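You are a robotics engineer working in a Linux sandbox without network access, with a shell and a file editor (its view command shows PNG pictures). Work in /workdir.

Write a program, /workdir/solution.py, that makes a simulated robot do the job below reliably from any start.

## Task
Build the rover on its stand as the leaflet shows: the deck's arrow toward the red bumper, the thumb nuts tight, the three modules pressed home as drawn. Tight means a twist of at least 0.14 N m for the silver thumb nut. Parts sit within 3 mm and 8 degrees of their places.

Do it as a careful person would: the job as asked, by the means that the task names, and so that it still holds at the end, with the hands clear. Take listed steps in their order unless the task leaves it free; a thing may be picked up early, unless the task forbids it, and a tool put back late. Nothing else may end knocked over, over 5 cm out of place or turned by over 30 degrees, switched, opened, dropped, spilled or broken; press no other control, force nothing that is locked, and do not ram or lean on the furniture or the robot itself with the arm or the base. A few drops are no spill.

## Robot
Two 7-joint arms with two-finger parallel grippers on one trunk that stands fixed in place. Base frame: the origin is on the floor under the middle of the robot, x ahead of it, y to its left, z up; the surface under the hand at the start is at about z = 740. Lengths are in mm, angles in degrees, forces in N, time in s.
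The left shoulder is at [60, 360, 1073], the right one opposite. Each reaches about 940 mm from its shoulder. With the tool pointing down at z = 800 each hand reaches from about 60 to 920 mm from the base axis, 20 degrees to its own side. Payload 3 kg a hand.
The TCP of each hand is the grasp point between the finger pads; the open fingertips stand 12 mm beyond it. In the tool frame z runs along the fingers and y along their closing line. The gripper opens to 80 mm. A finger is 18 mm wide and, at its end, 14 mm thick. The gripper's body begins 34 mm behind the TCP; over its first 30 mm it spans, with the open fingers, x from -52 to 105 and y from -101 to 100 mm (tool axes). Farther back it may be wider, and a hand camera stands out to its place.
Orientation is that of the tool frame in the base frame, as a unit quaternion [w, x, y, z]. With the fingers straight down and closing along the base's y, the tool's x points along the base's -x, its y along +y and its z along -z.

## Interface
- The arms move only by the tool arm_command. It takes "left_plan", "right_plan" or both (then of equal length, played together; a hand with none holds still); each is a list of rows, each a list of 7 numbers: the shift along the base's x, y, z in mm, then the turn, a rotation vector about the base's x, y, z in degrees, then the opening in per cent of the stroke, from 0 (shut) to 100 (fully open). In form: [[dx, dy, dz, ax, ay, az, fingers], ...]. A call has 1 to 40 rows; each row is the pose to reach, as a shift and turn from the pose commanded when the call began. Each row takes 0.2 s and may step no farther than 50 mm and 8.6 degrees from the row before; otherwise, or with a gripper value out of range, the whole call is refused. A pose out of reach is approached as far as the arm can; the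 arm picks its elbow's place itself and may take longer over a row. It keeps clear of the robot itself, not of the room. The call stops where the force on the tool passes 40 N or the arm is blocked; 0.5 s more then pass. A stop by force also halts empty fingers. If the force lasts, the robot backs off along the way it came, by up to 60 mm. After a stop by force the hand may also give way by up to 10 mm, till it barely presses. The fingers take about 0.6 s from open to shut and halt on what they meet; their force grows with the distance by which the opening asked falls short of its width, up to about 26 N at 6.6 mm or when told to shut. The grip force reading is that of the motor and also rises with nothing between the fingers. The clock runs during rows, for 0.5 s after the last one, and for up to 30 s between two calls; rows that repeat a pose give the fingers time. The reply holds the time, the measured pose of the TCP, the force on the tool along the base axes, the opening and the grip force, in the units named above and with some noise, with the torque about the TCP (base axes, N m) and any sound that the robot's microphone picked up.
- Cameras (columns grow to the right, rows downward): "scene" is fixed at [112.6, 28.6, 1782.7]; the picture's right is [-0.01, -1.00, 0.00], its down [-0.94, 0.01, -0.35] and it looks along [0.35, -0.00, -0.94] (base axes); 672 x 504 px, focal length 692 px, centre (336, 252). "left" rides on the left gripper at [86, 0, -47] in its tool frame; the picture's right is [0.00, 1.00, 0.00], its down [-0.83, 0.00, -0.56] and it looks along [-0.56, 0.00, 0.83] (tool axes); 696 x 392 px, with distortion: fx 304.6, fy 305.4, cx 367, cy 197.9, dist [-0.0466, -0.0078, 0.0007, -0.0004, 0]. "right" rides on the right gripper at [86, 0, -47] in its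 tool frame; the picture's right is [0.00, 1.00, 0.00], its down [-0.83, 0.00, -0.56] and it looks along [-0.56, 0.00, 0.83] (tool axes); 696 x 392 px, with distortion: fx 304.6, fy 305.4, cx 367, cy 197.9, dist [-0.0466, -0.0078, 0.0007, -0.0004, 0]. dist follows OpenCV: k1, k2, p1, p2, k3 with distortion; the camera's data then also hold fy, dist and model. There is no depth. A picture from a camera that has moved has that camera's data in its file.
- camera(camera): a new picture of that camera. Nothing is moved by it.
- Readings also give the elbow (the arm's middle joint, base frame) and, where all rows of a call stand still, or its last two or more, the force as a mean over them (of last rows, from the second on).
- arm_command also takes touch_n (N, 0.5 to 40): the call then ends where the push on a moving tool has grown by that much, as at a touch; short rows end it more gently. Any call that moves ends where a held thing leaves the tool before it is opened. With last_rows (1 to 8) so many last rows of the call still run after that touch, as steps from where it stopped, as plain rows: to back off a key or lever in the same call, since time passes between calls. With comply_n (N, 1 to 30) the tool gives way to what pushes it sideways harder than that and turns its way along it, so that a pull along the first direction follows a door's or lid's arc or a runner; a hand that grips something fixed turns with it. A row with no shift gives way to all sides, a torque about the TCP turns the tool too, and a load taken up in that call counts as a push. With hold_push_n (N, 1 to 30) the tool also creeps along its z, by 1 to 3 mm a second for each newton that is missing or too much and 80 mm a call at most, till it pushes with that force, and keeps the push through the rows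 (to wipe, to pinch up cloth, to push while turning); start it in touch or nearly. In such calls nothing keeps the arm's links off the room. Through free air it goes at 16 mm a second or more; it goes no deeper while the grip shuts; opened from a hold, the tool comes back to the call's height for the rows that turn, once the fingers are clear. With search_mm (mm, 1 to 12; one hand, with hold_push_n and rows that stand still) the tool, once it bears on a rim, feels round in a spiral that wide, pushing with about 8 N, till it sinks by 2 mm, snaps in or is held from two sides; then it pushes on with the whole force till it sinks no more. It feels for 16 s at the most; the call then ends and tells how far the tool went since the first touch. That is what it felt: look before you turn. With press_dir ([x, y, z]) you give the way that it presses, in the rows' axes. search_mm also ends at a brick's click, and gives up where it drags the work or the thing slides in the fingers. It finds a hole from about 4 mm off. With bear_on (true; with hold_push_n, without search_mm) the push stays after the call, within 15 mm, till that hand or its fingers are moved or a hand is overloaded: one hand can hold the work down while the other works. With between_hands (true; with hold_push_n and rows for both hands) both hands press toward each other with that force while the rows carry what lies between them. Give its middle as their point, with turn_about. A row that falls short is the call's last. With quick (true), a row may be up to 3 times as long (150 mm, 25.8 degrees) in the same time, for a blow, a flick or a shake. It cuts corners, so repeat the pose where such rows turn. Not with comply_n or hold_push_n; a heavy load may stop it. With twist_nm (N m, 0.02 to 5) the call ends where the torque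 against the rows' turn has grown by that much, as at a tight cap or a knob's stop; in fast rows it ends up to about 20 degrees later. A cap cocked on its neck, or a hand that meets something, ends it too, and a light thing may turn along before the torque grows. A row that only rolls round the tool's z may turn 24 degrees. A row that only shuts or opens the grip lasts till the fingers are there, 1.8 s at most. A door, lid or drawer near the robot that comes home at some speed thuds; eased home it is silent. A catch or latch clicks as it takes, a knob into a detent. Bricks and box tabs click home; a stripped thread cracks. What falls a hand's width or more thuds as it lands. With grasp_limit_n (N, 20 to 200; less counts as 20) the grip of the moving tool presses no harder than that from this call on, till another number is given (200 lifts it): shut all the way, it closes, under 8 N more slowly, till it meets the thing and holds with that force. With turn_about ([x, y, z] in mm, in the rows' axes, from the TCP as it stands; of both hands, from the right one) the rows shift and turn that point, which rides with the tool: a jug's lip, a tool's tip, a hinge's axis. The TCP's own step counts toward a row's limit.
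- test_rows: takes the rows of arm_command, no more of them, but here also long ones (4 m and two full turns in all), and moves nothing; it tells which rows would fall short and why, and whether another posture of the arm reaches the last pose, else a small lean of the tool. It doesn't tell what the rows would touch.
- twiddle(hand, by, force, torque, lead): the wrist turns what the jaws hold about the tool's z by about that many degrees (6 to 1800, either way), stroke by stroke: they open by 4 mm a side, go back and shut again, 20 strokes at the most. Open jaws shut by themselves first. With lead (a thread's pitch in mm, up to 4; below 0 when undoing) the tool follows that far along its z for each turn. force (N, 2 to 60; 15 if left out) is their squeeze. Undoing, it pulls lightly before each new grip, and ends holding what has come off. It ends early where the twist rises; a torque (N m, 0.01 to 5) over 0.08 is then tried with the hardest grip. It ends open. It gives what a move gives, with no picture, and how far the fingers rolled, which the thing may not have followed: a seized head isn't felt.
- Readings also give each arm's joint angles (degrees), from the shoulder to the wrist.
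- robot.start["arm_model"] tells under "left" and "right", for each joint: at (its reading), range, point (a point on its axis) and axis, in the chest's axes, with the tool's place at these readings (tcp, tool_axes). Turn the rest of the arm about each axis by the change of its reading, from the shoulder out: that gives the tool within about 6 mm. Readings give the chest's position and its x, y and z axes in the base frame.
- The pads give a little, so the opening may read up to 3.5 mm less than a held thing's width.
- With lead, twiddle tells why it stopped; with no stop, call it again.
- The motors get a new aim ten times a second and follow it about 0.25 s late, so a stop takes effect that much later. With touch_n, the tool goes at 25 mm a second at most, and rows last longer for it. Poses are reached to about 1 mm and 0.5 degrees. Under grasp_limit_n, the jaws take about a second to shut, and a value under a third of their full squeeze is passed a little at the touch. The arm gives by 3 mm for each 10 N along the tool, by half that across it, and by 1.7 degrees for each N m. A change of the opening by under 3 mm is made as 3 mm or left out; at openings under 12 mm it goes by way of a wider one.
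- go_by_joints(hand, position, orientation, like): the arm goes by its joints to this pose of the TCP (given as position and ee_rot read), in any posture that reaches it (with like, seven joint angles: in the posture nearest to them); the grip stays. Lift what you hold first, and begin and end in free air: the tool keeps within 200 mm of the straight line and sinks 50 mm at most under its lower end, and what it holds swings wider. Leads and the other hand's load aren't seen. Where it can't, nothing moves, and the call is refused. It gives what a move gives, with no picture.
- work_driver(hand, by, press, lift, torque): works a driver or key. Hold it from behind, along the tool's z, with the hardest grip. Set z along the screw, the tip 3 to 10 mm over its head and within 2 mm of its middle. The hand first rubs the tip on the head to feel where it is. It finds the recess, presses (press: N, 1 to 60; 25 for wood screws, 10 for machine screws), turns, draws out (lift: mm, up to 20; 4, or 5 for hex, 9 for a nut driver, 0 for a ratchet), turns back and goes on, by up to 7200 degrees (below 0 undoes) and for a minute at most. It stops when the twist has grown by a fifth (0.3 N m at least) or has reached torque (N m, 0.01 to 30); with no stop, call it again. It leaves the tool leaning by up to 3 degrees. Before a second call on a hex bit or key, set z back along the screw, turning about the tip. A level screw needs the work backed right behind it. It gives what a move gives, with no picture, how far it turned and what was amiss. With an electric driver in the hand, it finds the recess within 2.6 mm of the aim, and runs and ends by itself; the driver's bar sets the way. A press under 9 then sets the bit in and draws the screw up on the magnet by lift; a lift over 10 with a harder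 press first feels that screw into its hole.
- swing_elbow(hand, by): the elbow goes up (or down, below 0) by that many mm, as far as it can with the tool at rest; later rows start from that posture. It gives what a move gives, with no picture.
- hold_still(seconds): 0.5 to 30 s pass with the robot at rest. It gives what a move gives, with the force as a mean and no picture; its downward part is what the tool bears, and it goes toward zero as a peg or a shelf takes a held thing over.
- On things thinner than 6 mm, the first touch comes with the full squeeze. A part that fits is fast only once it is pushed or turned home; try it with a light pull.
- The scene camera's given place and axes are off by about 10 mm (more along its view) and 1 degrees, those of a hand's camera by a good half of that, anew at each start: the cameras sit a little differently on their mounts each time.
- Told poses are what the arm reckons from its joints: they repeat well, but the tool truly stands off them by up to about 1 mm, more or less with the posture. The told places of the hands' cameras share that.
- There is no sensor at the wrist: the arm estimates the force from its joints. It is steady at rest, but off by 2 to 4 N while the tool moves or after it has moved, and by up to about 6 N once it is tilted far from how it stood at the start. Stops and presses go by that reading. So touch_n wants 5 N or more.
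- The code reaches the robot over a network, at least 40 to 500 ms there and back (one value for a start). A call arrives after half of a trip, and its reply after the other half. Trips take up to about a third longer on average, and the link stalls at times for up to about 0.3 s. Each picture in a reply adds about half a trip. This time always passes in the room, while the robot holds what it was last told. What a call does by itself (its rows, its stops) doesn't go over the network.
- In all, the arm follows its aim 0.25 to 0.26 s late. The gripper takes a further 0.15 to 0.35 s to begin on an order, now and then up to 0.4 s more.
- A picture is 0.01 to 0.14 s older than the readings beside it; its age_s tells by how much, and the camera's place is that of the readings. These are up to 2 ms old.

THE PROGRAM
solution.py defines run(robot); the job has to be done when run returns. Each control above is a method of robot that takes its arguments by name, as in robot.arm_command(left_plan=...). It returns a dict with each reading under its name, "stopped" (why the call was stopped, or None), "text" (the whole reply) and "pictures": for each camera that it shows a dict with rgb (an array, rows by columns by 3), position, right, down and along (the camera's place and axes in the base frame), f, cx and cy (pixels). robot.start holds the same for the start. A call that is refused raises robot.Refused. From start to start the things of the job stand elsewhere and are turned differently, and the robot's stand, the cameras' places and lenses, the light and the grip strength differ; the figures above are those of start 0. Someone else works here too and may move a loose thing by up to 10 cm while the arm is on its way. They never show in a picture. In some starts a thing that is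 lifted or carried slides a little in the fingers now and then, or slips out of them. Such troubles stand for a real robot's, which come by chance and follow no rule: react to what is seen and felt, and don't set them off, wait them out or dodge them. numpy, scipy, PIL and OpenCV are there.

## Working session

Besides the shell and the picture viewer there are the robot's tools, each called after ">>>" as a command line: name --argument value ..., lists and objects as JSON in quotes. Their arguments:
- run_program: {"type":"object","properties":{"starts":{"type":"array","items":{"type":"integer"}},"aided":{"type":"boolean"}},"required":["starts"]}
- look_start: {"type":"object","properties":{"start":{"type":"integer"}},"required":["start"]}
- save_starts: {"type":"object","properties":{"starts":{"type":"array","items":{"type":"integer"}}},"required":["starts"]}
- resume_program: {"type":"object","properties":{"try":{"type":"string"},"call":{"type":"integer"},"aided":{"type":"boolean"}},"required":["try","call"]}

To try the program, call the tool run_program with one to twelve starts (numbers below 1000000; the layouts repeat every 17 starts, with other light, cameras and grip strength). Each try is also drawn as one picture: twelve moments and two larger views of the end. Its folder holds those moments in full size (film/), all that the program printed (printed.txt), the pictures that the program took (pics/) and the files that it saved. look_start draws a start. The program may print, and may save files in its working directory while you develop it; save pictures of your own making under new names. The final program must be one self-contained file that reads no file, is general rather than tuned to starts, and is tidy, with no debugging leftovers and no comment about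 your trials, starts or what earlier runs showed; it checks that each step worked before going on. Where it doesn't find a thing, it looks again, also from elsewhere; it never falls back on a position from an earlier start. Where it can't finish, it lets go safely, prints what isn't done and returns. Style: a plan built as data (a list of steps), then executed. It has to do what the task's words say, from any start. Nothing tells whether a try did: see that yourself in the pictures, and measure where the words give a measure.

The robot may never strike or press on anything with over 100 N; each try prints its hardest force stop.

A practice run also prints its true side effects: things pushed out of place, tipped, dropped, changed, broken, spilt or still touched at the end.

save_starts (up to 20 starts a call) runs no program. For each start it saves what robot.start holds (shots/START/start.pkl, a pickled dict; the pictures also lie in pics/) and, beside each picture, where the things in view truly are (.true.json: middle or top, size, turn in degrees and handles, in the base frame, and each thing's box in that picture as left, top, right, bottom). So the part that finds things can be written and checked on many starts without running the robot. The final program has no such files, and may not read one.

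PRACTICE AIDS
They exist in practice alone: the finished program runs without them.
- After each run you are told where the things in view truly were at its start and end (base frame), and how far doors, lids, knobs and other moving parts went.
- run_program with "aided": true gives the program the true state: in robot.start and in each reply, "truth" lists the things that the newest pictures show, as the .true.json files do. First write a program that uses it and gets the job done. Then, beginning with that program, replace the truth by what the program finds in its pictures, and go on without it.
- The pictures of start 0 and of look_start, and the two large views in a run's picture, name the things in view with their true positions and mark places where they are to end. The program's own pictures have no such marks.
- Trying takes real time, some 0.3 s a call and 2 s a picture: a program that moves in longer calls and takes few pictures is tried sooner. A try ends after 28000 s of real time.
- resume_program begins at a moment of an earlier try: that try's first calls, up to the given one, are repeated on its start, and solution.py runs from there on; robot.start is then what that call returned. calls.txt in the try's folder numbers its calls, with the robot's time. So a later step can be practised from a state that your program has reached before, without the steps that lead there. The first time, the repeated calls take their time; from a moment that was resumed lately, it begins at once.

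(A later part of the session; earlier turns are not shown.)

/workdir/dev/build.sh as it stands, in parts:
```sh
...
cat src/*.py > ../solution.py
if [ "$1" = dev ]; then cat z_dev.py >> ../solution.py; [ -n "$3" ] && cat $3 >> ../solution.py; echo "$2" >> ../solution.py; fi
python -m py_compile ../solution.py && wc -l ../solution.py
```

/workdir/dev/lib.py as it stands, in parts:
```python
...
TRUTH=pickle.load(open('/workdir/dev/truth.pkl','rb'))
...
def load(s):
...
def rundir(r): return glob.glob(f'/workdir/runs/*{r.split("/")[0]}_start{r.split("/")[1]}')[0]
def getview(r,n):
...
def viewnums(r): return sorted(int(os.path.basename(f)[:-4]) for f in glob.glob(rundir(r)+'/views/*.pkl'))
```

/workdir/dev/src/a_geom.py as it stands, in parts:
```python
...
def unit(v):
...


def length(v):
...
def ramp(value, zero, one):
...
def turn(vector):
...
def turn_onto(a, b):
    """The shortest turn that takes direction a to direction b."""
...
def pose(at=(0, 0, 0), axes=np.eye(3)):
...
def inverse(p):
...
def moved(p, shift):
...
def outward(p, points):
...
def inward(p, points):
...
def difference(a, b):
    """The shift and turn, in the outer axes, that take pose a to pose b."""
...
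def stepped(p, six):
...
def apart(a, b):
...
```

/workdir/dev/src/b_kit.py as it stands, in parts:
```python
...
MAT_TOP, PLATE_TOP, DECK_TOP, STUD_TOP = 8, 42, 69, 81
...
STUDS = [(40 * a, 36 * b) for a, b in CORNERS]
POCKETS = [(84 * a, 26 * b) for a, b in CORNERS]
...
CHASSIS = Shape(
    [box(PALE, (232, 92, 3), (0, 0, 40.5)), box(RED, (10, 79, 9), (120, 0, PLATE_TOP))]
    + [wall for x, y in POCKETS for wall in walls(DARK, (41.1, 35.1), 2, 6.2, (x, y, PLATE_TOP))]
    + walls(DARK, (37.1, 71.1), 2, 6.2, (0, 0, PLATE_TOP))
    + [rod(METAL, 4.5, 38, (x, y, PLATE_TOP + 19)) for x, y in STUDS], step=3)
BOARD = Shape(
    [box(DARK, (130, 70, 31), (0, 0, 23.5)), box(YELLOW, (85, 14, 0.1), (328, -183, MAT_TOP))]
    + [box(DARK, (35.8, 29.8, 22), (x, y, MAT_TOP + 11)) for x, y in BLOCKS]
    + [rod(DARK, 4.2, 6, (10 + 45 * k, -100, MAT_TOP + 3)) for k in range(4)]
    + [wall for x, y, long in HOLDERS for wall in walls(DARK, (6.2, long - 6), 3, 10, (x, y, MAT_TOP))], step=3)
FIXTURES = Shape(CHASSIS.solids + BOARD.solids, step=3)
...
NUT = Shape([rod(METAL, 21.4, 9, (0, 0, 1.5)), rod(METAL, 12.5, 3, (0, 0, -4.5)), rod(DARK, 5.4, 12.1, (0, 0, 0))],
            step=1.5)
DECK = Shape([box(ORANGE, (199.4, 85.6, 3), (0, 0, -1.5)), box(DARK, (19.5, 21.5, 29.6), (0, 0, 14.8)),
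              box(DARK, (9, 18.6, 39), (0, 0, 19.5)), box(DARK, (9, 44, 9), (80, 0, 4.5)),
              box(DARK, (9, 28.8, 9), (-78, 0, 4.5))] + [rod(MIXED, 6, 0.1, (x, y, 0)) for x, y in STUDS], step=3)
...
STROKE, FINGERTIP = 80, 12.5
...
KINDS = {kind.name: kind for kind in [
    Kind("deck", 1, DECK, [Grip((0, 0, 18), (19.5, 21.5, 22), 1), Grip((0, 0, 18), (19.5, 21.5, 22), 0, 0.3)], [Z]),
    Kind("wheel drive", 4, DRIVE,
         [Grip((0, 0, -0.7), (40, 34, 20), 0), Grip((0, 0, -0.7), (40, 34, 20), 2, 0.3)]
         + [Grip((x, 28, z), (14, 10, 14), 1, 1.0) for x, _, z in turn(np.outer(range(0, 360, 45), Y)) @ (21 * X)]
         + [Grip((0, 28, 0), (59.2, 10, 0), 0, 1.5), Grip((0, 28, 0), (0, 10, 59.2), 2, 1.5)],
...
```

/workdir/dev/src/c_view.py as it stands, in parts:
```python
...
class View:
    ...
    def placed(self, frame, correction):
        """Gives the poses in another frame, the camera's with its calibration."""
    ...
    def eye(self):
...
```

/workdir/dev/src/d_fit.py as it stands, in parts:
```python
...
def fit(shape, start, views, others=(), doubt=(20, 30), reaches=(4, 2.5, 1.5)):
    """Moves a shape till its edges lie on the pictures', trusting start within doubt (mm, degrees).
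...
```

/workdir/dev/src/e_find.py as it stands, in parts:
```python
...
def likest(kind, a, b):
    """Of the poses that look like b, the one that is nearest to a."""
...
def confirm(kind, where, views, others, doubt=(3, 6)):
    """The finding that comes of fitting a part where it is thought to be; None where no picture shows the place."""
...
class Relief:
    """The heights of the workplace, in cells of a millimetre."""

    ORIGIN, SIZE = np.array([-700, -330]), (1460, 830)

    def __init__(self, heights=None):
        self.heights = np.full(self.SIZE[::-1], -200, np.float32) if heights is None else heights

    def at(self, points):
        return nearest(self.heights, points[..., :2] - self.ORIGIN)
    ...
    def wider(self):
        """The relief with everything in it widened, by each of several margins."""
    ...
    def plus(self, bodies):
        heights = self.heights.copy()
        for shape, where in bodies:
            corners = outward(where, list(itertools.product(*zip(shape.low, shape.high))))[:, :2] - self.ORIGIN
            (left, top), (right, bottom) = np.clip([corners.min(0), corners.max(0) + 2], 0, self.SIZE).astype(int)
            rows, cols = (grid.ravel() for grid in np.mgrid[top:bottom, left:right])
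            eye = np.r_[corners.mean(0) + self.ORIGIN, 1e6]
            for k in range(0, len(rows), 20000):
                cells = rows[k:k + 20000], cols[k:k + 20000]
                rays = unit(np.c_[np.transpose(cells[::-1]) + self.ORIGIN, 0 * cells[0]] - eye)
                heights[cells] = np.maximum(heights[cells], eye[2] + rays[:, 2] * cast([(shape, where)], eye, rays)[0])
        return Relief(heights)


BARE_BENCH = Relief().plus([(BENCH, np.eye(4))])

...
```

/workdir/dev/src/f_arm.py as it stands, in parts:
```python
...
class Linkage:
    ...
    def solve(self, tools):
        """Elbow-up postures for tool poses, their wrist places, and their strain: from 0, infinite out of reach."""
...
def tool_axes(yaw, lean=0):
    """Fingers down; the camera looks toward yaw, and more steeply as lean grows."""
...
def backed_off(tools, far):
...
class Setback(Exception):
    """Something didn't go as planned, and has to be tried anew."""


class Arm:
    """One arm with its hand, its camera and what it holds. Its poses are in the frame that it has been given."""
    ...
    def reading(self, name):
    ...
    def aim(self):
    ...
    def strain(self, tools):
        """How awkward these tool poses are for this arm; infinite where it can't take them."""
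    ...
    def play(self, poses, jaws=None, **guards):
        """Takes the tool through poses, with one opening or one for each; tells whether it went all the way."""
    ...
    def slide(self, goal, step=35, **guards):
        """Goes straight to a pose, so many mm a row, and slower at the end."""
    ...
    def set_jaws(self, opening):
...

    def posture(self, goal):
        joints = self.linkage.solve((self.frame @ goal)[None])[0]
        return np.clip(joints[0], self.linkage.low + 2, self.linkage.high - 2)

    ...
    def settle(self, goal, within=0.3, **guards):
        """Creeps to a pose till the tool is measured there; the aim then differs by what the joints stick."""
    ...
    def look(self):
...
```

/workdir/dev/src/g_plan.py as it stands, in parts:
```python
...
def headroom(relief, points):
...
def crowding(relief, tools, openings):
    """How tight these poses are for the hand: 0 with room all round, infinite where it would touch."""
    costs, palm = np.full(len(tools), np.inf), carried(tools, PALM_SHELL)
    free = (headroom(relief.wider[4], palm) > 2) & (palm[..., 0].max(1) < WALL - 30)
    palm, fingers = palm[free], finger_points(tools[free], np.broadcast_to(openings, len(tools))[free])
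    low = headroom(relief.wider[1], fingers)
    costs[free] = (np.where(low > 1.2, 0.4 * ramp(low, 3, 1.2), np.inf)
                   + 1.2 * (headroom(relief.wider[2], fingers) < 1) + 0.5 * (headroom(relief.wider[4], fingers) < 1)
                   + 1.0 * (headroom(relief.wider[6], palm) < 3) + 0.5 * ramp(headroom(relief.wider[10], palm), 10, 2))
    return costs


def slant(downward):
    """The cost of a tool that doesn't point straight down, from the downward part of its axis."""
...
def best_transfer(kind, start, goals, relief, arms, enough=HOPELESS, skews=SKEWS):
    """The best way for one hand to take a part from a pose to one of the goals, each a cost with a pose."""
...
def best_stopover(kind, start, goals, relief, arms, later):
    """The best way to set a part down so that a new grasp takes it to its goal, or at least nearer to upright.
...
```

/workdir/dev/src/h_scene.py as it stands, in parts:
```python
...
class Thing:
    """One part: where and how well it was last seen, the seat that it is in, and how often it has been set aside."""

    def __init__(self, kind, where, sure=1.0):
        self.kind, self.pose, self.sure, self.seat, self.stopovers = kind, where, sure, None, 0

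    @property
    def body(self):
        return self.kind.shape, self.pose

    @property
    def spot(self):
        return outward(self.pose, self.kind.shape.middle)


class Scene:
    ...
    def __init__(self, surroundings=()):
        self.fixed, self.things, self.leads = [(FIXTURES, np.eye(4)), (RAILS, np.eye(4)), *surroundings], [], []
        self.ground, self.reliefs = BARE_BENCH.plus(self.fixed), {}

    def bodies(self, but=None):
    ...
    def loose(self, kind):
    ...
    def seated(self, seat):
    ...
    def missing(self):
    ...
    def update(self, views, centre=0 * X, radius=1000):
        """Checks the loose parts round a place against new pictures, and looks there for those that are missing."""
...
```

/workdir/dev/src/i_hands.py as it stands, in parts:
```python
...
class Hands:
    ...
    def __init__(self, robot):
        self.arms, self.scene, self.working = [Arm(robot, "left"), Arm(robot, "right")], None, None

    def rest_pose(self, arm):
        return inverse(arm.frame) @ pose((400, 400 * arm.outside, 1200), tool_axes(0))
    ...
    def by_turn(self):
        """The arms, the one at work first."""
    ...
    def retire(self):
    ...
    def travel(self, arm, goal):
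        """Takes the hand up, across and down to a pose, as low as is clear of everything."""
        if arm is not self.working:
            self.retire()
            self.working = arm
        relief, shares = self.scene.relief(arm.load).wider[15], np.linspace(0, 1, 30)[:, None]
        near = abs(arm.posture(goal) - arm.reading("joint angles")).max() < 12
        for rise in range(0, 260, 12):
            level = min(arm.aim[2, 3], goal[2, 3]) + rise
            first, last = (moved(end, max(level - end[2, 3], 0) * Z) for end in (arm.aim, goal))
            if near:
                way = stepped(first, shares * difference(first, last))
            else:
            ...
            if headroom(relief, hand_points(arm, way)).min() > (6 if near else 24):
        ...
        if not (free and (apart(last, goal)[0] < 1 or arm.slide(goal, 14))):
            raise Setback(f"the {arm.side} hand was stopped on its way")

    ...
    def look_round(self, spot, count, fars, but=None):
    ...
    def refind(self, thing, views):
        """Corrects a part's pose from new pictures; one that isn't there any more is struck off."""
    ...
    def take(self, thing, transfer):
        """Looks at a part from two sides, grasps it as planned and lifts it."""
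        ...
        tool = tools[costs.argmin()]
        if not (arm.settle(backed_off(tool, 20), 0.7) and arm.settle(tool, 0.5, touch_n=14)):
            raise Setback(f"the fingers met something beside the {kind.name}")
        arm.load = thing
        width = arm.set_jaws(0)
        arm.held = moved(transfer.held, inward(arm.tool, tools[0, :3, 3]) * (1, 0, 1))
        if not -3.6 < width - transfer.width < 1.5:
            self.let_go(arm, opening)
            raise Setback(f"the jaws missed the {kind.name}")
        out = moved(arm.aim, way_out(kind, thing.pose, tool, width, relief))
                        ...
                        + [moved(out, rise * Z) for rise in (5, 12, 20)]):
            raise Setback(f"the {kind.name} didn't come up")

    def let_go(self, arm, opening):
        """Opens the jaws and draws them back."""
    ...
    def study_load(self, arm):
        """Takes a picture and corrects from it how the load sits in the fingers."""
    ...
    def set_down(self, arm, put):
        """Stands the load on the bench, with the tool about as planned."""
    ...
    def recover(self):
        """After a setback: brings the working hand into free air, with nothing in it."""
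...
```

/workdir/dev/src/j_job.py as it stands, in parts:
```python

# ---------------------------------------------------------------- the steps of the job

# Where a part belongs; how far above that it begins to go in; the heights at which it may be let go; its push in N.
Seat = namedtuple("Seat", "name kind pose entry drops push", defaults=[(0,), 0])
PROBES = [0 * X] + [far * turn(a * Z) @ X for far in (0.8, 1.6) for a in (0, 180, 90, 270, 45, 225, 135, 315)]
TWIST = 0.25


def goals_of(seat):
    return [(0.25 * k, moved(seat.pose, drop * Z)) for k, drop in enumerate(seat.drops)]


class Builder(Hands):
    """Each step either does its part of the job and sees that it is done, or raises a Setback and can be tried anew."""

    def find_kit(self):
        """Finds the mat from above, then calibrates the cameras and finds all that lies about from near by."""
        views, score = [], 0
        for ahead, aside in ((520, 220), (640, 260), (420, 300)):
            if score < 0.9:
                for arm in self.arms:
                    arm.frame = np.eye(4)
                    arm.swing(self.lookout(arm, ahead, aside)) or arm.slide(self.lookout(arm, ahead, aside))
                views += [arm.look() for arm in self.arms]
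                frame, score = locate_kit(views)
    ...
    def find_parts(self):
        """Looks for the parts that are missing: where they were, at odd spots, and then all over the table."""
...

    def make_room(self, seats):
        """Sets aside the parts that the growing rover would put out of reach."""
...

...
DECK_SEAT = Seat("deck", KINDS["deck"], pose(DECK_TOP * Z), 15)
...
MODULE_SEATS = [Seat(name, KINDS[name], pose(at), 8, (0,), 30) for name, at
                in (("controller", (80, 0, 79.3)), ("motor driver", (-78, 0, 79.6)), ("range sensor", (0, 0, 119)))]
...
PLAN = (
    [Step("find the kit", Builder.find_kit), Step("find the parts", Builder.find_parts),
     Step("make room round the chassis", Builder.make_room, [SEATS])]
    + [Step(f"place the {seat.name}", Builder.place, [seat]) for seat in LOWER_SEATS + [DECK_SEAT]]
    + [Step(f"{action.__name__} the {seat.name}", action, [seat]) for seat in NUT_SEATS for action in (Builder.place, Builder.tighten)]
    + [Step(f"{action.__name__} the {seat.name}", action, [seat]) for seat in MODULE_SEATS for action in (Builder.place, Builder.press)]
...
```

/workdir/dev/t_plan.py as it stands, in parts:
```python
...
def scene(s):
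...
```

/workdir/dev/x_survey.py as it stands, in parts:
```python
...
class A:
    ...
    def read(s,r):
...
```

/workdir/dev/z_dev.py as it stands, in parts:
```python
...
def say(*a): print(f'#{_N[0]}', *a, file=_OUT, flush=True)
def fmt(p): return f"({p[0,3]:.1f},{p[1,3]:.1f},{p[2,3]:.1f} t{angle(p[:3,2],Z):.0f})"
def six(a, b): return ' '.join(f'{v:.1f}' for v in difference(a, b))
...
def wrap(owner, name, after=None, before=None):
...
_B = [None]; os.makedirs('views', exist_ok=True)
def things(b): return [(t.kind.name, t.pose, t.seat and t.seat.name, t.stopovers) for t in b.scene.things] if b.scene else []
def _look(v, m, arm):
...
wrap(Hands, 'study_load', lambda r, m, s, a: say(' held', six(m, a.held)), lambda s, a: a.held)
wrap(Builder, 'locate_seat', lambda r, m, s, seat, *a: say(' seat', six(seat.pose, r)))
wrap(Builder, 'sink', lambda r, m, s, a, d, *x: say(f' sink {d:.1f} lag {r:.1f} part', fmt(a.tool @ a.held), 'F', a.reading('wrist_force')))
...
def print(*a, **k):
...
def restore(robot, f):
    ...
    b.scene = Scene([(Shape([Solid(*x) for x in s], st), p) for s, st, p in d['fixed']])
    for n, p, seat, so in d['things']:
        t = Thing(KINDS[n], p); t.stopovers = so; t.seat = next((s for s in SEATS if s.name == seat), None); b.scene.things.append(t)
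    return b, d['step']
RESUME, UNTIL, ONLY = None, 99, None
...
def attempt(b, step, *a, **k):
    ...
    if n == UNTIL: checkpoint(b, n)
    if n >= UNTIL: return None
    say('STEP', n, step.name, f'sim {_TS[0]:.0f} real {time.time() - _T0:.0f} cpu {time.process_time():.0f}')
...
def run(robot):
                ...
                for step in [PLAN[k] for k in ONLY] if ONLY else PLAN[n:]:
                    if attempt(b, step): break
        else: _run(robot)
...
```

View /workdir/runs/012_start0/film.png

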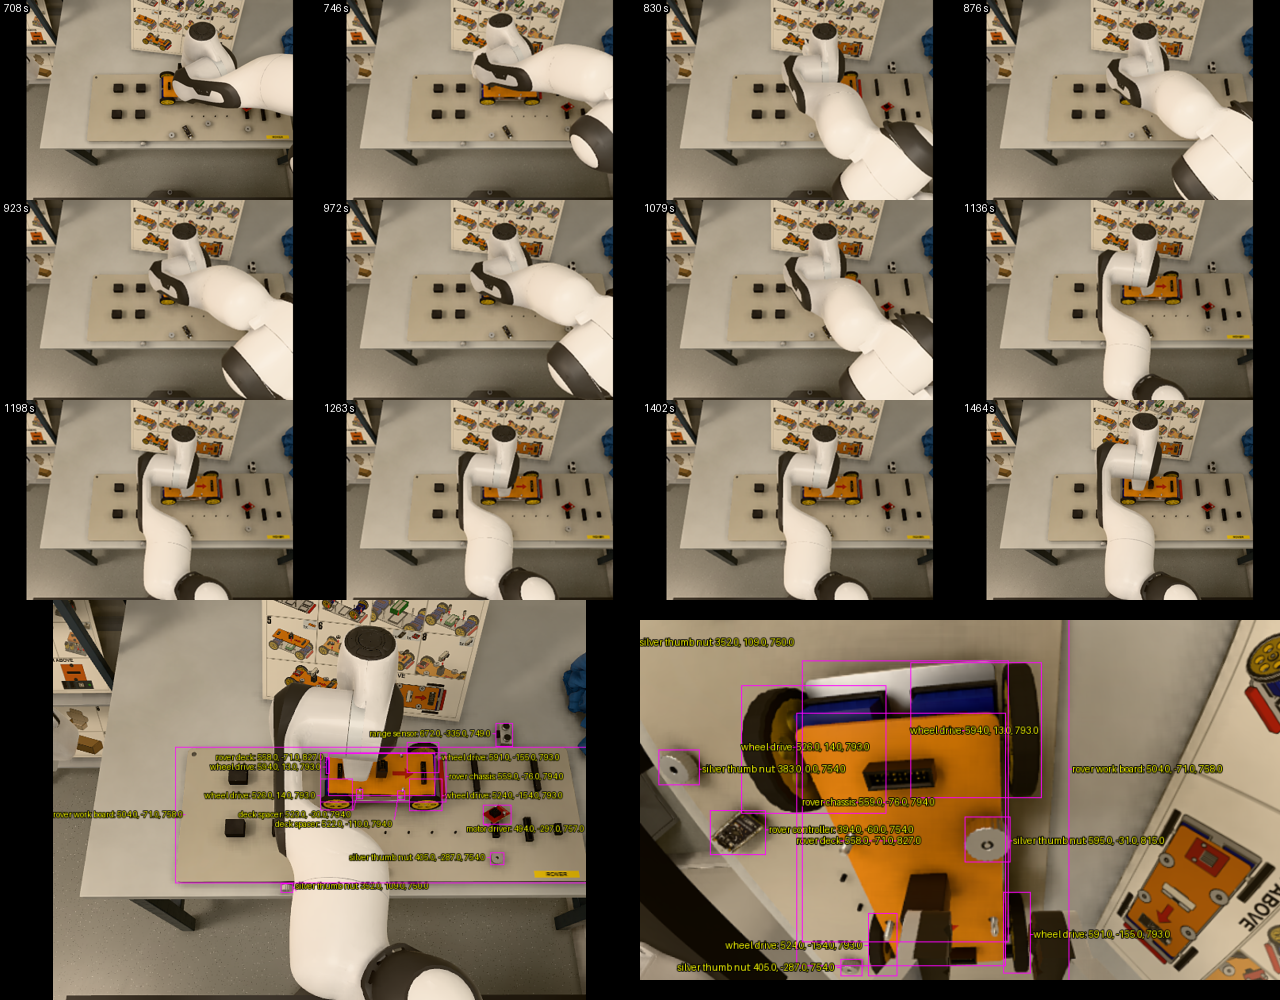

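```bash
cd /workdir/dev
cat > t_tmp.py <<'E'
from lib import *
for n in ('motor driver','rover controller','range sensor'):
    print(n,[(t['size'],t['tilt'],t['foot_top_z']) for s in TRUTH for t in TRUTH[s] if t['name']==n and t.get('tilt',9)<3][:4])
for r,name,k,nums in (('11/0','controller',0,(672,676,680)),('11/0','motor driver',1,(722,725,729)),('10/0','motor driver',1,(561,565,568)),('10/0','range sensor',2,(628,632,700))):
    V=[getview(r,min(viewnums(r),key=lambda k:abs(k-n))) for n in nums]; seat=MODULE_SEATS[k]
    O=[(KINDS[a].shape,p) for a,p in V[-1].things if a!=name]
    P,sh=fit(seat.kind.shape,seat.pose,V,O,(3,6),(5,2.5,1.5,1.5)); D,s2=fit(DECK,DECK_SEAT.pose,V,[o for o in O if o[0] is not DECK]+[(seat.kind.shape,P)],(3,1),(5,2.5,1.5))
    print(name,difference(seat.pose,P),round(sh,2),'deck',difference(seat.pose,D@inverse(DECK_SEAT.pose)@seat.pose),round(s2,2))
E
python t_tmp.py
```

```text
motor driver [([34.0, 40.0, 19.0], 0, [740.0, 759.0]), ([34.0, 40.0, 19.0], 0, [748.0, 767.0]), ([34.0, 40.0, 19.0], 0, [752.0, 771.0]), ([34.0, 40.0, 19.0], 0, [748.0, 767.0])]
rover controller [([21.0, 53.0, 12.0], 0, [748.0, 760.0]), ([21.0, 53.0, 12.0], 0, [748.0, 760.0]), ([21.0, 53.0, 12.0], 2, [748.0, 762.0]), ([21.0, 53.0, 12.0], 0, [740.0, 752.0])]
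range sensor []
controller [ 0.09  0.01  1.44  0.5   0.8  -0.1 ] 0.64 deck [ 0.38  0.11  0.53  0.17 -0.11 -0.33] 0.7
motor driver [ 0.18  0.13  2.11  0.42 -0.61  0.34] 0.66 deck [-0.34  0.08  0.13 -0.09  0.01  0.07] 0.62
motor driver [ 0.54  0.89  2.05 -0.33 -0.39  0.16] 0.7 deck [ 0.15  0.82  0.32 -0.16 -0.04 -0.59] 0.65
range sensor [-1.69  0.22  1.1  -0.09 -1.3  -0.19] 0.62 deck [ 0.45  0.22  0.41 -0.1  -0.19 -0.56] 0.68
```

```bash
cd /workdir/dev; cat > t_tmp.py <<'E'
from lib import *
import re
log=open(rundir('9/0')+'/log.txt').read()
steps=[(int(a),int(b)) for a,b in re.findall(r'#(\d+) STEP (\d+)',log)]
for (n0,k),(n1,_) in zip(steps,steps[1:]+[(431,0)]):
    if k<3 or k>13: continue
    seat=PLAN[k].arguments[0]; v=getview('9/0',max(n for n in viewnums('9/0') if n<=n1))
    def test(seat,h=0):
        O=[(FIXTURES,np.eye(4))]+[(KINDS[a].shape,p) for a,p in v.things if not(a==seat.kind.name and length(p[:3,3]-seat.pose[:3,3])<10)]
        f=confirm(seat.kind,moved(seat.pose,h*Z),[v],O,(1.5,3))
        return f and f'{f.score:.2f}/{f.share:.2f} {np.round(difference(seat.pose,likest(seat.kind,seat.pose,f.pose)),1)}'
    print(seat.name,test(seat,5*(k==13)),'| next empty:',test(PLAN[k+1+(k==13)].arguments[0]))
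E
python t_tmp.py
```

```text
rear left wheel drive 0.41/0.66 [-0.6 -0.5  0.2  0.3 -0.9  0.3] | next empty: None
front left wheel drive 1.31/0.92 [ 0.2 -0.1  0.   0.  -0.2 -0.3] | next empty: None
rear right wheel drive 0.80/0.83 [-0.6  0.7 -0.2 -0.4  0.8  0.1] | next empty: -0.45/0.04 [-0.   0.5  0.  -0.3 -0.  -0.2]
front right wheel drive 0.95/0.85 [-0.5  0.2 -0.9  0.1 -0.1 -0.2] | next empty: -0.31/0.05 [-0.5 -0.1  0.3 -0.4 -0.6 -0.8]
battery 1.30/0.84 [ 0.6  0.8  0.9  0.1 -0.3  0. ] | next empty: 0.03/0.22 [-0.4  0.5 -0.  -0.1  0.3  0. ]
rear left spacer 0.41/0.74 [ 0.   0.1  0.5 -0.3  0.9  0. ] | next empty: 0.12/0.18 [ 0.1 -0.2 -0.1  0.2  0.1  0. ]
front left spacer 0.52/0.88 [ 0.7 -0.5  0.3  0.8  0.7  0. ] | next empty: -0.14/0.18 [-0.3  0.3  0.2  0.2 -0.2  0. ]
rear right spacer 0.23/0.72 [-0.2 -0.2  0.1  0.3 -0.   0. ] | next empty: -0.06/0.25 [ 0.2 -0.   0.1 -0.1  0.2  0. ]
front right spacer 0.59/0.89 [-0.9 -0.2  0.6 -0.3  0.9  0. ] | next empty: None
deck 0.84/0.77 [-0.1  0.4  0.2 -0.2 -0.1 -0.1] | next empty: -0.83/0.07 [-0.  -0.1 -0.   0.1 -0.1  0. ]
rear left thumb nut -0.86/0.06 [0.1 0.  5.1 0.1 0.1 0. ] | next empty: -0.69/0.18 [-0.1 -0.8  0.9  0.4  0.4  0. ]
```

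```bash
cd /workdir/dev
grep -E 'STEP 1[34]|look|END' ../runs/009_start0/log.txt | tail -8; sed -i 's/\[(431,0)\]/[(440,0)]/' t_tmp.py; python t_tmp.py | tail -1
```

```text
#400   look
#407   look
#407 STEP 13 place the rear left thumb nut sim 708 real 721 cpu 53
#412   look
#415   look
#424   look
#435   look
#435 END sim 758 real 781 cpu 54 mem 308
rear left thumb nut 1.40/0.82 [-0.   0.2  4.9 -0.8 -0.3  0. ] | next empty: -0.67/0.03 [ 0.1 -0.4  0.5  0.5  0.3  0. ]
```

```bash
cd /workdir/dev; cp -r src /workdir/dev/cache/src_ctx3; python - <<'E'
def sub(p,a,b):
    s=open(p).read(); assert s.count(a)==1,(p,a,s.count(a)); open(p,'w').write(s.replace(a,b))
p='src/e_find.py'
sub(p,'''    """The heights of the workplace, in cells of a millimetre."""''','''    """The heights of the workplace, in cells of a millimetre, and the tool poses that have come to grief in it."""''')
sub(p,'''    def __init__(self, heights=None):
        self.heights = np.full(self.SIZE[::-1], -200, np.float32) if heights is None else heights
''','''    def __init__(self, heights=None, shunned=()):
        self.heights = np.full(self.SIZE[::-1], -200, np.float32) if heights is None else heights
        self.shunned = shunned
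''')
sub(p,'''        return Relief(heights)


BARE''','''        return Relief(heights, self.shunned)


BARE''')
p='src/g_plan.py'
sub(p,'''0.5 * ramp(headroom(relief.wider[10], palm), 10, 2))
    return costs''','''0.5 * ramp(headroom(relief.wider[10], palm), 10, 2))
    for failed in relief.shunned:
        parallel = abs(np.sum(tools[:, :3, :3] * failed[:3, :3], 1)).min(1) > np.cos(np.radians(20))
        costs += 1.5 * parallel * (length(tools[:, :3, 3] - failed[:3, 3]) < 12)
    return costs''')
p='src/h_scene.py'
sub(p,'''        self.ground, self.reliefs = BARE_BENCH.plus(self.fixed), {}
''','''        self.shunned, self.reliefs = [], {}
        self.ground = Relief(BARE_BENCH.heights, self.shunned).plus(self.fixed)
''')
sub(p,'''    """One part: where and how well it was last seen, the seat that it is in, and how often it has been set aside."""''',
'''    """One part: where and how well it was last seen, how often it was set aside, its seat, and whether it is fast there."""''')
sub(p,'''        self.kind, self.pose, self.sure, self.seat, self.stopovers = kind, where, sure, None, 0
''','''        self.kind, self.pose, self.sure = kind, where, sure
        self.stopovers, self.seat, self.fast = 0, None, False
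''')
p='src/f_arm.py'
sub(p,'''    """Something didn't go as planned, and has to be tried anew."""
''','''    """Something didn't go as planned and has to be tried anew, after a look round the spot if one is given."""

    def __init__(self, message, spot=None):
        super().__init__(message)
        self.spot = spot
''')
sub(p,'''    def posture(self, goal):''','''    def grip(self, limit=200):
        self.play([self.aim] * 2, 0, grasp_limit_n=limit)
        return self.reading("opening")

    def heard(self, sound):
        return any(line.startswith("heard") and sound in line for line in self.reply["text"].splitlines())

    def posture(self, goal):''')
p='src/i_hands.py'
sub(p,'''        if not (arm.settle(backed_off(tool, 20), 0.7) and arm.settle(tool, 0.5, touch_n=14)):
            raise Setback(f"the fingers met something beside the {kind.name}")
        arm.load = thing
        width = arm.set_jaws(0)
''','''        self.scene.shunned.append(tool)
        if not (arm.settle(backed_off(tool, 20), 0.7) and arm.settle(tool, 0.5, touch_n=14)):
            raise Setback(f"the fingers met something beside the {kind.name}", thing.spot)
        arm.load = thing
        width = arm.grip()
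''')
sub(p,'''raise Setback(f"the jaws missed the {kind.name}")''','''raise Setback(f"the jaws missed the {kind.name}", thing.spot)''')
sub(p,'''            raise Setback(f"the {kind.name} didn't come up")
''','''            raise Setback(f"the {kind.name} didn't come up", thing.spot)
        self.scene.shunned.pop()
''')
sub(p,'''raise Setback(f"the {arm.side} hand was stopped on its way")''','''raise Setback(f"the {arm.side} hand was stopped on its way")''')
s=open('src/j_job.py').read()
head=s[s.index("class Builder"):s.index("    def make_room")]
open('src/j_job.py','w').write('''

# ---------------------------------------------------------------- the steps of the job

# Where a part belongs, how far above that it begins to go in, the heights at which it may be let go, how far
# it may stand proud till it is made fast, and whether it is a push fit.
Seat = namedtuple("Seat", "name kind pose entry drops proud plugged", defaults=[(0,), 0, False])
PROBES = [0 * X] + [far * turn(a * Z) @ X for far in (0.8, 1.6) for a in (0, 180, 90, 270, 45, 225, 135, 315)]
LEVEL = (10, 10, 0.01, 0.001, 0.001, 3)
FIRM_PUSH, HARDEST_PUSH = 19, 31
TIGHT, NUT_GRIP, PITCH, WRIST_STROKE = 0.16, 28, 0.8, 282


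def goals_of(seat):
    return [(0.25 * k, moved(seat.pose, drop * Z)) for k, drop in enumerate(seat.drops)]


def rolled(tool, start, end):
    """Tool poses, a row apart, that turn clockwise from one angle to another."""
    count = max(1, int(np.ceil(abs(end - start) / 23.6)))
    return list(stepped(tool, np.outer(np.linspace(start, end, count + 1), np.r_[0 * Z, -Z])))


'''+head+'''    def review(self, spot):
        """After a setback: frees the hand, looks at what lies round the spot, and finds what has gone missing."""
        if self.scene and self.scene.things:
            self.recover()
            if spot is not None:
                views = self.look_round(spot, 3, (190, 240))
                if length(spot[:2]) < 130:
                    self.follow_rover(views, self.scene.bodies())
                self.scene.update(views, spot, 90)
            self.find_parts()

    def follow_rover(self, views, others):
        """Keeps the frame on the chassis, which can shift a little; gives how far the deck, if it is on, is off still."""
        shape, home = (DECK, DECK_SEAT.pose) if self.scene.seated(DECK_SEAT) else (CHASSIS, np.eye(4))
        others = [body for body in others if body[0] not in (shape, FIXTURES)]
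        near = fit(shape, home, views, others, (0.5, 0.5, 0.01, 0.005, 0.005, 0.1), (5, 3, 2))
        far = fit(shape, home, views, others, (3, 3, 0.01, 0.005, 0.005, 0.3), (15, 10, 6, 3, 2))
        found, share = far if far[1] > near[1] + 0.05 else near
        shift = found @ inverse(home)
        if share < 0.45 or length(outward(shift, 80 * np.array([X, -X])) - 80 * np.array([X, -X])).max() < 1.8:
            return shift if share > 0.2 else np.eye(4)
        for arm in self.arms:
            arm.frame = arm.frame @ shift
        for view in views:
            view.placed(self.working.frame, self.working.correction)
        return np.eye(4)

    def make_room(self, seats):
        """Sets aside the parts that the growing rover would put out of reach."""
        for number, seat in enumerate(seats):
            built = [(earlier.kind.shape, earlier.pose) for earlier in seats[:number]]
            if not built or seats[number - 1].kind is seat.kind:
                continue
            for thing in self.scene.loose(seat.kind):
                if np.all(abs(thing.spot[:2]) < (215, 135)) and thing.stopovers < 2:
                    later = self.scene.relief(thing).plus(built)
                    if not best_transfer(thing.kind, thing.pose, goals_of(seat), later, self.arms, 2.5):
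                        self.move_away(thing)

    def move_away(self, thing):
        """Takes a part to a free place from which it can be fetched later; tells whether there was a way."""
        number = [seat.kind for seat in SEATS].index(thing.kind)
        relief = self.scene.relief(thing)
        later = relief.plus([(seat.kind.shape, seat.pose) for seat in SEATS[:number]] + [thing.body])
        transfer = best_stopover(thing.kind, thing.pose, goals_of(SEATS[number]), relief, self.by_turn(), later)
        if transfer:
            self.shift(thing, transfer)
        return bool(transfer)

    def shift(self, thing, transfer):
        self.take(thing, transfer)
        thing.stopovers += 1
        self.set_down(transfer.arm, transfer.put)

    def fetch(self, seat):
        """Takes the handiest part for a seat, setting it down in between where one grasp won't do."""
        goals = goals_of(seat)
        for _ in range(5):
            options = []
            for thing in sorted(self.scene.loose(seat.kind), key=lambda thing: length(thing.spot)):
                direct = best_transfer(seat.kind, thing.pose, goals, self.scene.relief(thing), self.by_turn())
                options.append((direct.cost if direct else np.inf, thing, direct))
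                if options[-1][0] < 2.2:
                    break
            for cost, thing, direct in sorted(options, key=lambda option: option[0]):
                relief, detour = self.scene.relief(thing), None
                if cost > 3 + 2 * thing.stopovers:
                    detour = best_stopover(seat.kind, thing.pose, goals, relief, self.by_turn(), relief)
                if detour and detour.cost / 2 + 1 < cost:
                    self.shift(thing, detour)
                    break
                if direct:
                    self.take(thing, direct)
                    return direct
            else:
                if not any(self.move_away(other) for _, thing, _ in options for other in self.scene.neighbours(thing)):
                    break
        raise Setback(f"no {seat.kind.name} lies where a hand can take it", options[0][1].spot if options else None)

    def line_up(self, arm, seat):
        """Brings the load over its seat, by pictures that show both; gives the tool's pose for the part at home."""
        for _ in range(4):
            view = self.study_load(arm)
            shift = self.follow_rover([view], self.scene.bodies(arm.load) + [(seat.kind.shape, view.tool @ arm.held)])
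            tool = likest(seat.kind, view.tool @ arm.held, shift @ seat.pose) @ inverse(arm.held)
            hover = moved(tool, (seat.entry + 12) * Z)
            mm, degrees = apart(view.tool, hover)
            if mm < 3 and degrees < 4:
                return tool
            lowest = moved(tool[None], (max(seat.drops) + 2) * Z)
            if np.isinf(arm.strain(lowest) + crowding(self.scene.relief(arm.load), lowest, view.opening)):
                break
            arm.slide(hover, 8)
        raise Setback(f"the {seat.kind.name} sits badly in the fingers")

    def sink(self, arm, down):
        """Lowers the aim slowly; gives how far the tool stays behind, which grows by 3 mm for each 10 N."""
        goal = arm.tool[2, 3] - down
        arm.slide(moved(arm.aim, -down * Z), 3)
        return arm.tool[2, 3] - goal

    def push(self, arm, limit, lowest):
        """Pushes down, a little more each time, up to a force or down to a height; tells whether something snapped in."""
        lean = 0.2 * unit((inward(arm.frame, arm.linkage.points[0]) - arm.tool[:3, 3]) * (1, 1, 0))
        for _ in range(16):
            if arm.reading("wrist_force")[2] > limit or arm.tool[2, 3] < lowest:
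                break
            if not arm.play([moved(arm.aim, 1.3 * (lean - Z))]):
                break
            if arm.heard("snap"):
                arm.play([moved(arm.aim, 1.3 * (lean - Z))])
                return True
        return False

    def ease(self, arm):
        """Takes the load off the hand where it is; tells whether something snapped in at that."""
        arm.slide(pose(arm.tool[:3, 3], arm.aim[:3, :3]), 3)
        return arm.heard("snap")

    def lower_in(self, arm, seat, tool, drop):
        """Feels for the way into a loose seat, in ever wider rings, and lowers the load till it is a drop from home."""
        toward = turn_onto(X, tool[:3, 0] * (1, 1, 0))
        for probe in PROBES:
            arm.settle(moved(tool, toward @ probe + (seat.entry + 2) * Z))
            if arm.reading("opening") < 4:
                break
            if self.sink(arm, 6) < 2 and self.sink(arm, arm.tool[2, 3] - tool[2, 3] - drop + 1) < 3.5:
                return
        raise Setback(f"the {seat.kind.name} didn't go into its place", seat.pose[:3, 3])

    def plug_in(self, arm, seat, tool):
        """Pushes a module into its socket, trying a little to the sides where it stays on the rim."""
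        toward = turn_onto(X, tool[:3, 0] * (1, 1, 0))
        for number, probe in enumerate(PROBES[:5]):
            if number:
                arm.slide(moved(tool, (seat.entry + 12) * Z), 5)
                tool = self.line_up(arm, seat)
            arm.settle(moved(tool, 1.5 * toward @ probe + (seat.entry + 2) * Z))
            snapped = self.push(arm, FIRM_PUSH + 2 * number, tool[2, 3] - 2)
            if snapped or arm.tool[2, 3] - tool[2, 3] < seat.entry - 1.4:
                snapped = snapped or self.push(arm, HARDEST_PUSH, tool[2, 3] - 2)
                arm.load.fast = self.ease(arm) or snapped
                return
        raise Setback(f"the {seat.kind.name} didn't go into its socket", seat.pose[:3, 3])

    def place(self, seat):
        """Fetches a part, puts it in its seat and looks whether it is there."""
        for thing in self.scene.loose(seat.kind):
            if sits_in(thing.pose, seat, seat.proud) and not self.scene.seated(seat):
                thing.seat = seat
        if self.scene.seated(seat):
            return
        for thing in self.scene.things:
            if thing.seat is None and thing.kind is not seat.kind and thing.spot[2] > PLATE_TOP and length(thing.spot[:2]) < 130:
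                self.move_away(thing)
        transfer = self.fetch(seat)
        arm, thing = transfer.arm, transfer.arm.load
        drop = (transfer.put.tool @ transfer.held)[2, 3] - seat.pose[2, 3]
        self.travel(arm, moved(transfer.put.tool, (seat.entry + 12 - drop) * Z))
        tool = self.line_up(arm, seat)
        if seat.plugged:
            self.plug_in(arm, seat, tool)
        else:
            self.lower_in(arm, seat, tool, drop)
        self.let_go(arm, transfer.put.opening)
        thing.pose, thing.seat = likest(seat.kind, thing.pose, seat.pose), seat
        self.approve(seat, [arm.look()])

    def approve(self, seat, views):
        """Sees that a part is in its seat, taking more pictures where these leave a doubt."""
        thing, kind = self.scene.seated(seat), seat.kind
        for again in (False, True):
            if again:
                views = self.look_round(thing.spot, 3, (150, 190, 240), thing)
                self.follow_rover(views, self.scene.bodies())
            findings = [confirm(kind, moved(seat.pose, high * Z), views, self.scene.bodies(thing), (1.5, 3))
                        for high in np.arange(0, seat.proud + 1, 2.5)]
            best = max(filter(None, findings), key=merit, default=None)
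            if best and best.share > 0.5 and best.score > 0.1 and sits_in(best.pose, seat, 0 if thing.fast else seat.proud):
                thing.pose = likest(kind, thing.pose, moved(seat.pose, np.clip(best.pose[2, 3] - seat.pose[2, 3], 0, seat.proud) * Z))
                return
        thing.seat, thing.fast = None, False
        self.refind(thing, views)
        raise Setback(f"the {seat.name} doesn't sit in its place")

    def inspect(self, seats):
        """Looks these seats over from all sides, and mends what is amiss."""
        views = [view for x in (-45, 45) for view in self.look_round(np.array([x, 0, 65]), 2, (210, 250))]
        for seat in seats:
            if self.scene.seated(seat):
                self.approve(seat, views)
        for seat in seats:
            for action in actions_for(seat):
                action(self, seat)

    def over_nut(self, seat, opening):
        """Sets open jaws round a nut, with the wrist wound back for a long stroke; gives the arm and the tool's pose."""
        tools = pose(seat.pose[:3, 3] + (FINGERTIP + 2) * Z, np.array([tool_axes(yaw) for yaw in range(0, 360, 6)]))
        options = []
        for arm in self.by_turn():
            joints, way = arm.linkage.solve(arm.frame @ tools)[0][:, 6], arm.linkage.axes[6] @ arm.linkage.tool[:3, 2]
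            wound_back = abs(joints - (arm.linkage.low[6] + 20 if way > 0 else arm.linkage.high[6] - 20))
            options.append((np.median(arm.strain(tools)) + 0.3 * len(options), arm, tools[wound_back.argmin()]))
        _, arm, tool = min(options, key=lambda option: option[0])
        self.travel(arm, moved(tool, 35 * Z))
        arm.set_jaws(opening)
        view, nut = arm.look(), self.scene.seated(seat)
        seen, share = fit(NUT, nut.pose, [view], self.scene.bodies(nut), (1, 1, 0.1, 0.1, 0.1, 0.1), (8, 5, 3, 2))
        tool = moved(tool, np.clip(seen[:3, 3] - nut.pose[:3, 3], -1.5, 1.5) * (0.6, 0.6, 0) * (share > 0.5))
        if not arm.settle(tool, 0.5, touch_n=14):
            raise Setback("the fingers met something beside the thumb nut", nut.spot)
        return arm, tool

    def stroke(self, arm, tool, start, end, opening, grip):
        """Turns a nut from one angle to another and opens the jaws.

        Gives the tool's pose, better centred, and the twist that the nut bore: by how much the wrist's reading fell
        as the jaws opened, for the reading's error stays the same while the arm stands still.
        """
        arm.play(rolled(tool, start, start))
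        if not -2.5 < arm.grip(grip) - 2 * NUT.high[0] < 1.5:
            arm.set_jaws(opening)
            raise Setback("the jaws missed the thumb nut")
        gripped = [arm.tool]
        turned = arm.play(rolled(moved(tool, -1.5 * Z), start, end))
        gripped.append(arm.tool)
        twist = arm.reading("wrist_torque")[2]
        arm.set_jaws(opening)
        if not turned:
            raise Setback("the wrist was stopped while turning the thumb nut")
        for held in gripped:
            tool = moved(tool, 0.6 * held[:3, 1] * (1, 1, 0) * np.clip(-inward(held, tool[:3, 3])[1], -1, 1))
        return tool, twist - arm.reading("wrist_torque")[2]

    def tighten(self, seat):
        """Runs a nut down in long strokes till the pads slip on it, then measures in short ones that it is tight."""
        self.place(seat)
        nut, opening = self.scene.seated(seat), 2 * NUT.high[0] + 6
        for grip in (NUT_GRIP, NUT_GRIP, NUT_GRIP + 8):
            if nut.fast:
                return
            arm, tool = self.over_nut(seat, opening)
            for _ in range(int((nut.pose[2, 3] - seat.pose[2, 3]) / PITCH * 360 / WRIST_STROKE + 1.5)):
                tool, _ = self.stroke(arm, tool, 0, WRIST_STROKE, opening, grip)
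                arm.play(rolled(moved(tool, 2 * Z), WRIST_STROKE, 0))
            twists = []
            while len(twists) < 9 and not nut.fast:
                tool, twist = self.stroke(arm, tool, 7 * len(twists), 7 * len(twists) + 8, opening, grip)
                twists.append(twist)
                nut.fast = np.sum(np.array(twists) >= TIGHT) > 1
            self.let_go(arm, opening)
            self.approve(seat, [arm.look()])
        if not nut.fast:
            raise Setback(f"the {seat.name} doesn't come tight")

    def press(self, seat):
        """Presses a module that hasn't snapped in yet home with the shut fingertips."""
        self.place(seat)
        thing = self.scene.seated(seat)
        if thing.fast:
            return
        top = self.scene.relief().wider[4].at(seat.pose[:3, 3]) + FINGERTIP
        tools = pose(np.r_[seat.pose[:2, 3], top + 3], np.array([tool_axes(yaw) for yaw in (0, 180, 90, 270)]))
        costs = [arm.strain(tools) + crowding(self.scene.relief(), tools, 0) + (0, 0, 0.3, 0.3) for arm in self.by_turn()]
        which, way = np.unravel_index(np.argmin(costs), np.shape(costs))
        arm, tool = self.by_turn()[which], tools[way]
        self.travel(arm, moved(tool, 35 * Z))
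        arm.set_jaws(0)
        arm.settle(tool, 0.5)
        snapped = self.push(arm, HARDEST_PUSH, top - seat.proud - 3)
        firm = arm.reading("wrist_force")[2] > HARDEST_PUSH
        thing.fast = self.ease(arm) or snapped or firm
        self.let_go(arm, 0)
        arm.set_jaws(STROKE)
        self.approve(seat, [arm.look()] if snapped else [])


def sits_in(where, seat, proud):
    off = difference(seat.pose, likest(seat.kind, seat.pose, where))
    return length(off[:2]) < 2.4 and -2 < off[2] < proud + 1.8 and length(off[3:]) < 6


def actions_for(seat):
    return [Builder.place] + [Builder.press] * seat.plugged + [Builder.tighten] * (seat.kind is KINDS["thumb nut"])


# ---------------------------------------------------------------- the plan

PLACES = ["rear left", "front left", "rear right", "front right"]
DRIVE_SEATS = [Seat(f"{place} wheel drive", KINDS["wheel drive"], pose((x, y, 52.7), turn(180 * Z * (y < 0))), 6.2)
               for place, (x, y) in zip(PLACES, POCKETS)]
BATTERY_SEAT = Seat("battery", KINDS["battery"], pose(51.5 * Z), 6.2)
SPACER_SEATS = [Seat(f"{place} spacer", KINDS["spacer"], pose((x, y, 54)), 39, drops=(1, 7, 14, 22))
                for place, (x, y) in zip(PLACES, STUDS)]
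DECK_SEAT = Seat("deck", KINDS["deck"], pose(DECK_TOP * Z), 15)
NUT_SEATS = [Seat(f"{place} thumb nut", KINDS["thumb nut"], pose((x, y, 75)), 12, drops=(4,), proud=5)
             for place, (x, y) in zip(PLACES, STUDS)]
MODULE_SEATS = [Seat(name, KINDS[name], pose(at), 7, proud=5, plugged=True) for name, at
                in (("controller", (80, 0, 80.4)), ("motor driver", (-78, 0, 81.2)), ("range sensor", (0, 0, 120)))]
UNDER_DECK, ON_TOP = DRIVE_SEATS + [BATTERY_SEAT] + SPACER_SEATS, [DECK_SEAT] + NUT_SEATS + MODULE_SEATS
SEATS = UNDER_DECK + ON_TOP

Step = namedtuple("Step", "name action arguments tries needed", defaults=[(), 10, True])


def steps_for(seats):
    return [Step(f"{action.__name__} the {seat.name}", action, [seat]) for seat in seats for action in actions_for(seat)]


PLAN = [
    Step("find the kit", Builder.find_kit, tries=3),
    Step("find the parts", Builder.find_parts, tries=2, needed=False),
    Step("make room round the chassis", Builder.make_room, [SEATS], tries=6, needed=False),
    *steps_for(UNDER_DECK),
    Step("check the parts under the deck", Builder.inspect, [UNDER_DECK]),
    *steps_for(ON_TOP),
    Step("check the rover", Builder.inspect, [DRIVE_SEATS + ON_TOP], tries=4),
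]


def attempt(builder, step):
    """Carries a step out, anew after each setback; tells whether it worked."""
    spot = None
    for number in range(step.tries):
        try:
            if number:
                builder.review(spot)
            step.action(builder, *step.arguments)
            return True
        except (Setback, builder.refused) as trouble:
            spot = getattr(trouble, "spot", None)
            print(f"{step.name}: {trouble}")
    return False


def run(robot):
    builder = Builder(robot)
    for number, step in enumerate(PLAN):
        if not attempt(builder, step) and step.needed:
            print("Not done:", ", ".join(step.name for step in PLAN[number:]))
            break
    else:
        print("The rover is built.")
    builder.withdraw()
''')
p='src/i_hands.py'
sub(p,'''[Arm(robot, "left"), Arm(robot, "right")], None, None
''','''[Arm(robot, "left"), Arm(robot, "right")], None, None
        self.refused = robot.Refused
''')
open(p,'a').write('''
    def withdraw(self):
        """Leaves whatever is held on the bench, and takes the hands away."""
        for _ in range(3):
            try:
                self.recover()
                return self.retire()
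            except (Setback, self.refused) as trouble:
                print(f"take the hands away: {trouble}")
''')
p='z_dev.py'
sub(p,"wrap(Builder, 'locate_seat', lambda r, m, s, seat, *a: say(' seat', six(seat.pose, r)))","""wrap(Builder, 'follow_rover', lambda r, m, s, *a: say(' seat', six(np.eye(4), r), *(['REANCHOR', six(np.eye(4), inverse(m) @ s.arms[0].frame)] if m is not s.arms[0].frame else [])), lambda s, *a: s.arms[0].frame)
wrap(Builder, 'push', lambda r, m, s, a, limit, low: say(f' push {limit} snap {r} above {a.tool[2,3] - low - 2:.1f}', 'F', a.reading('wrist_force')))
wrap(Builder, 'stroke', lambda r, m, s, a, t, a0, a1, *x: say(f' stroke {a1 - a0} twist {r[1]:.2f}', fmt(r[0])))""")
sub(p,"    if n >= UNTIL: return None","    if n >= UNTIL: return True")
sub(p,"                    if attempt(b, step): break","                    if not attempt(b, step) and step.needed: break\n                b.withdraw()")
sub(p,"t.seat and t.seat.name, t.stopovers)","t.seat and t.seat.name, t.stopovers, t.fast)")
sub(p,"for n, p, seat, so in d['things']:\n        t = Thing(KINDS[n], p);","for n, p, seat, so, *fast in d['things']:\n        t = Thing(KINDS[n], p); t.fast = any(fast);")
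E
cat > sm.sh <<'E'
#!/usr/bin/env bash
for d in /workdir/runs/*$1_start*; do echo "== $(basename $d) $(grep -E ' END ' $d/log.txt | cut -c1-60) grip $(grep '  \. ' $d/log.txt | grep -oP 'op \S+ \K\S+' | sort -n | tail -20 | head -1) takes $(grep -c TAKE $d/log.txt)"; grep -E 'PRINT|CRASH|REFUSED|REANCHOR|Error|NOTE' $d/log.txt | grep -v "NOTE \['heard: snap'\]" | cut -c1-${2:-130} | head -${3:-25}; done
E
bash build.sh dev ''
```

```text
2105 ../solution.py
```

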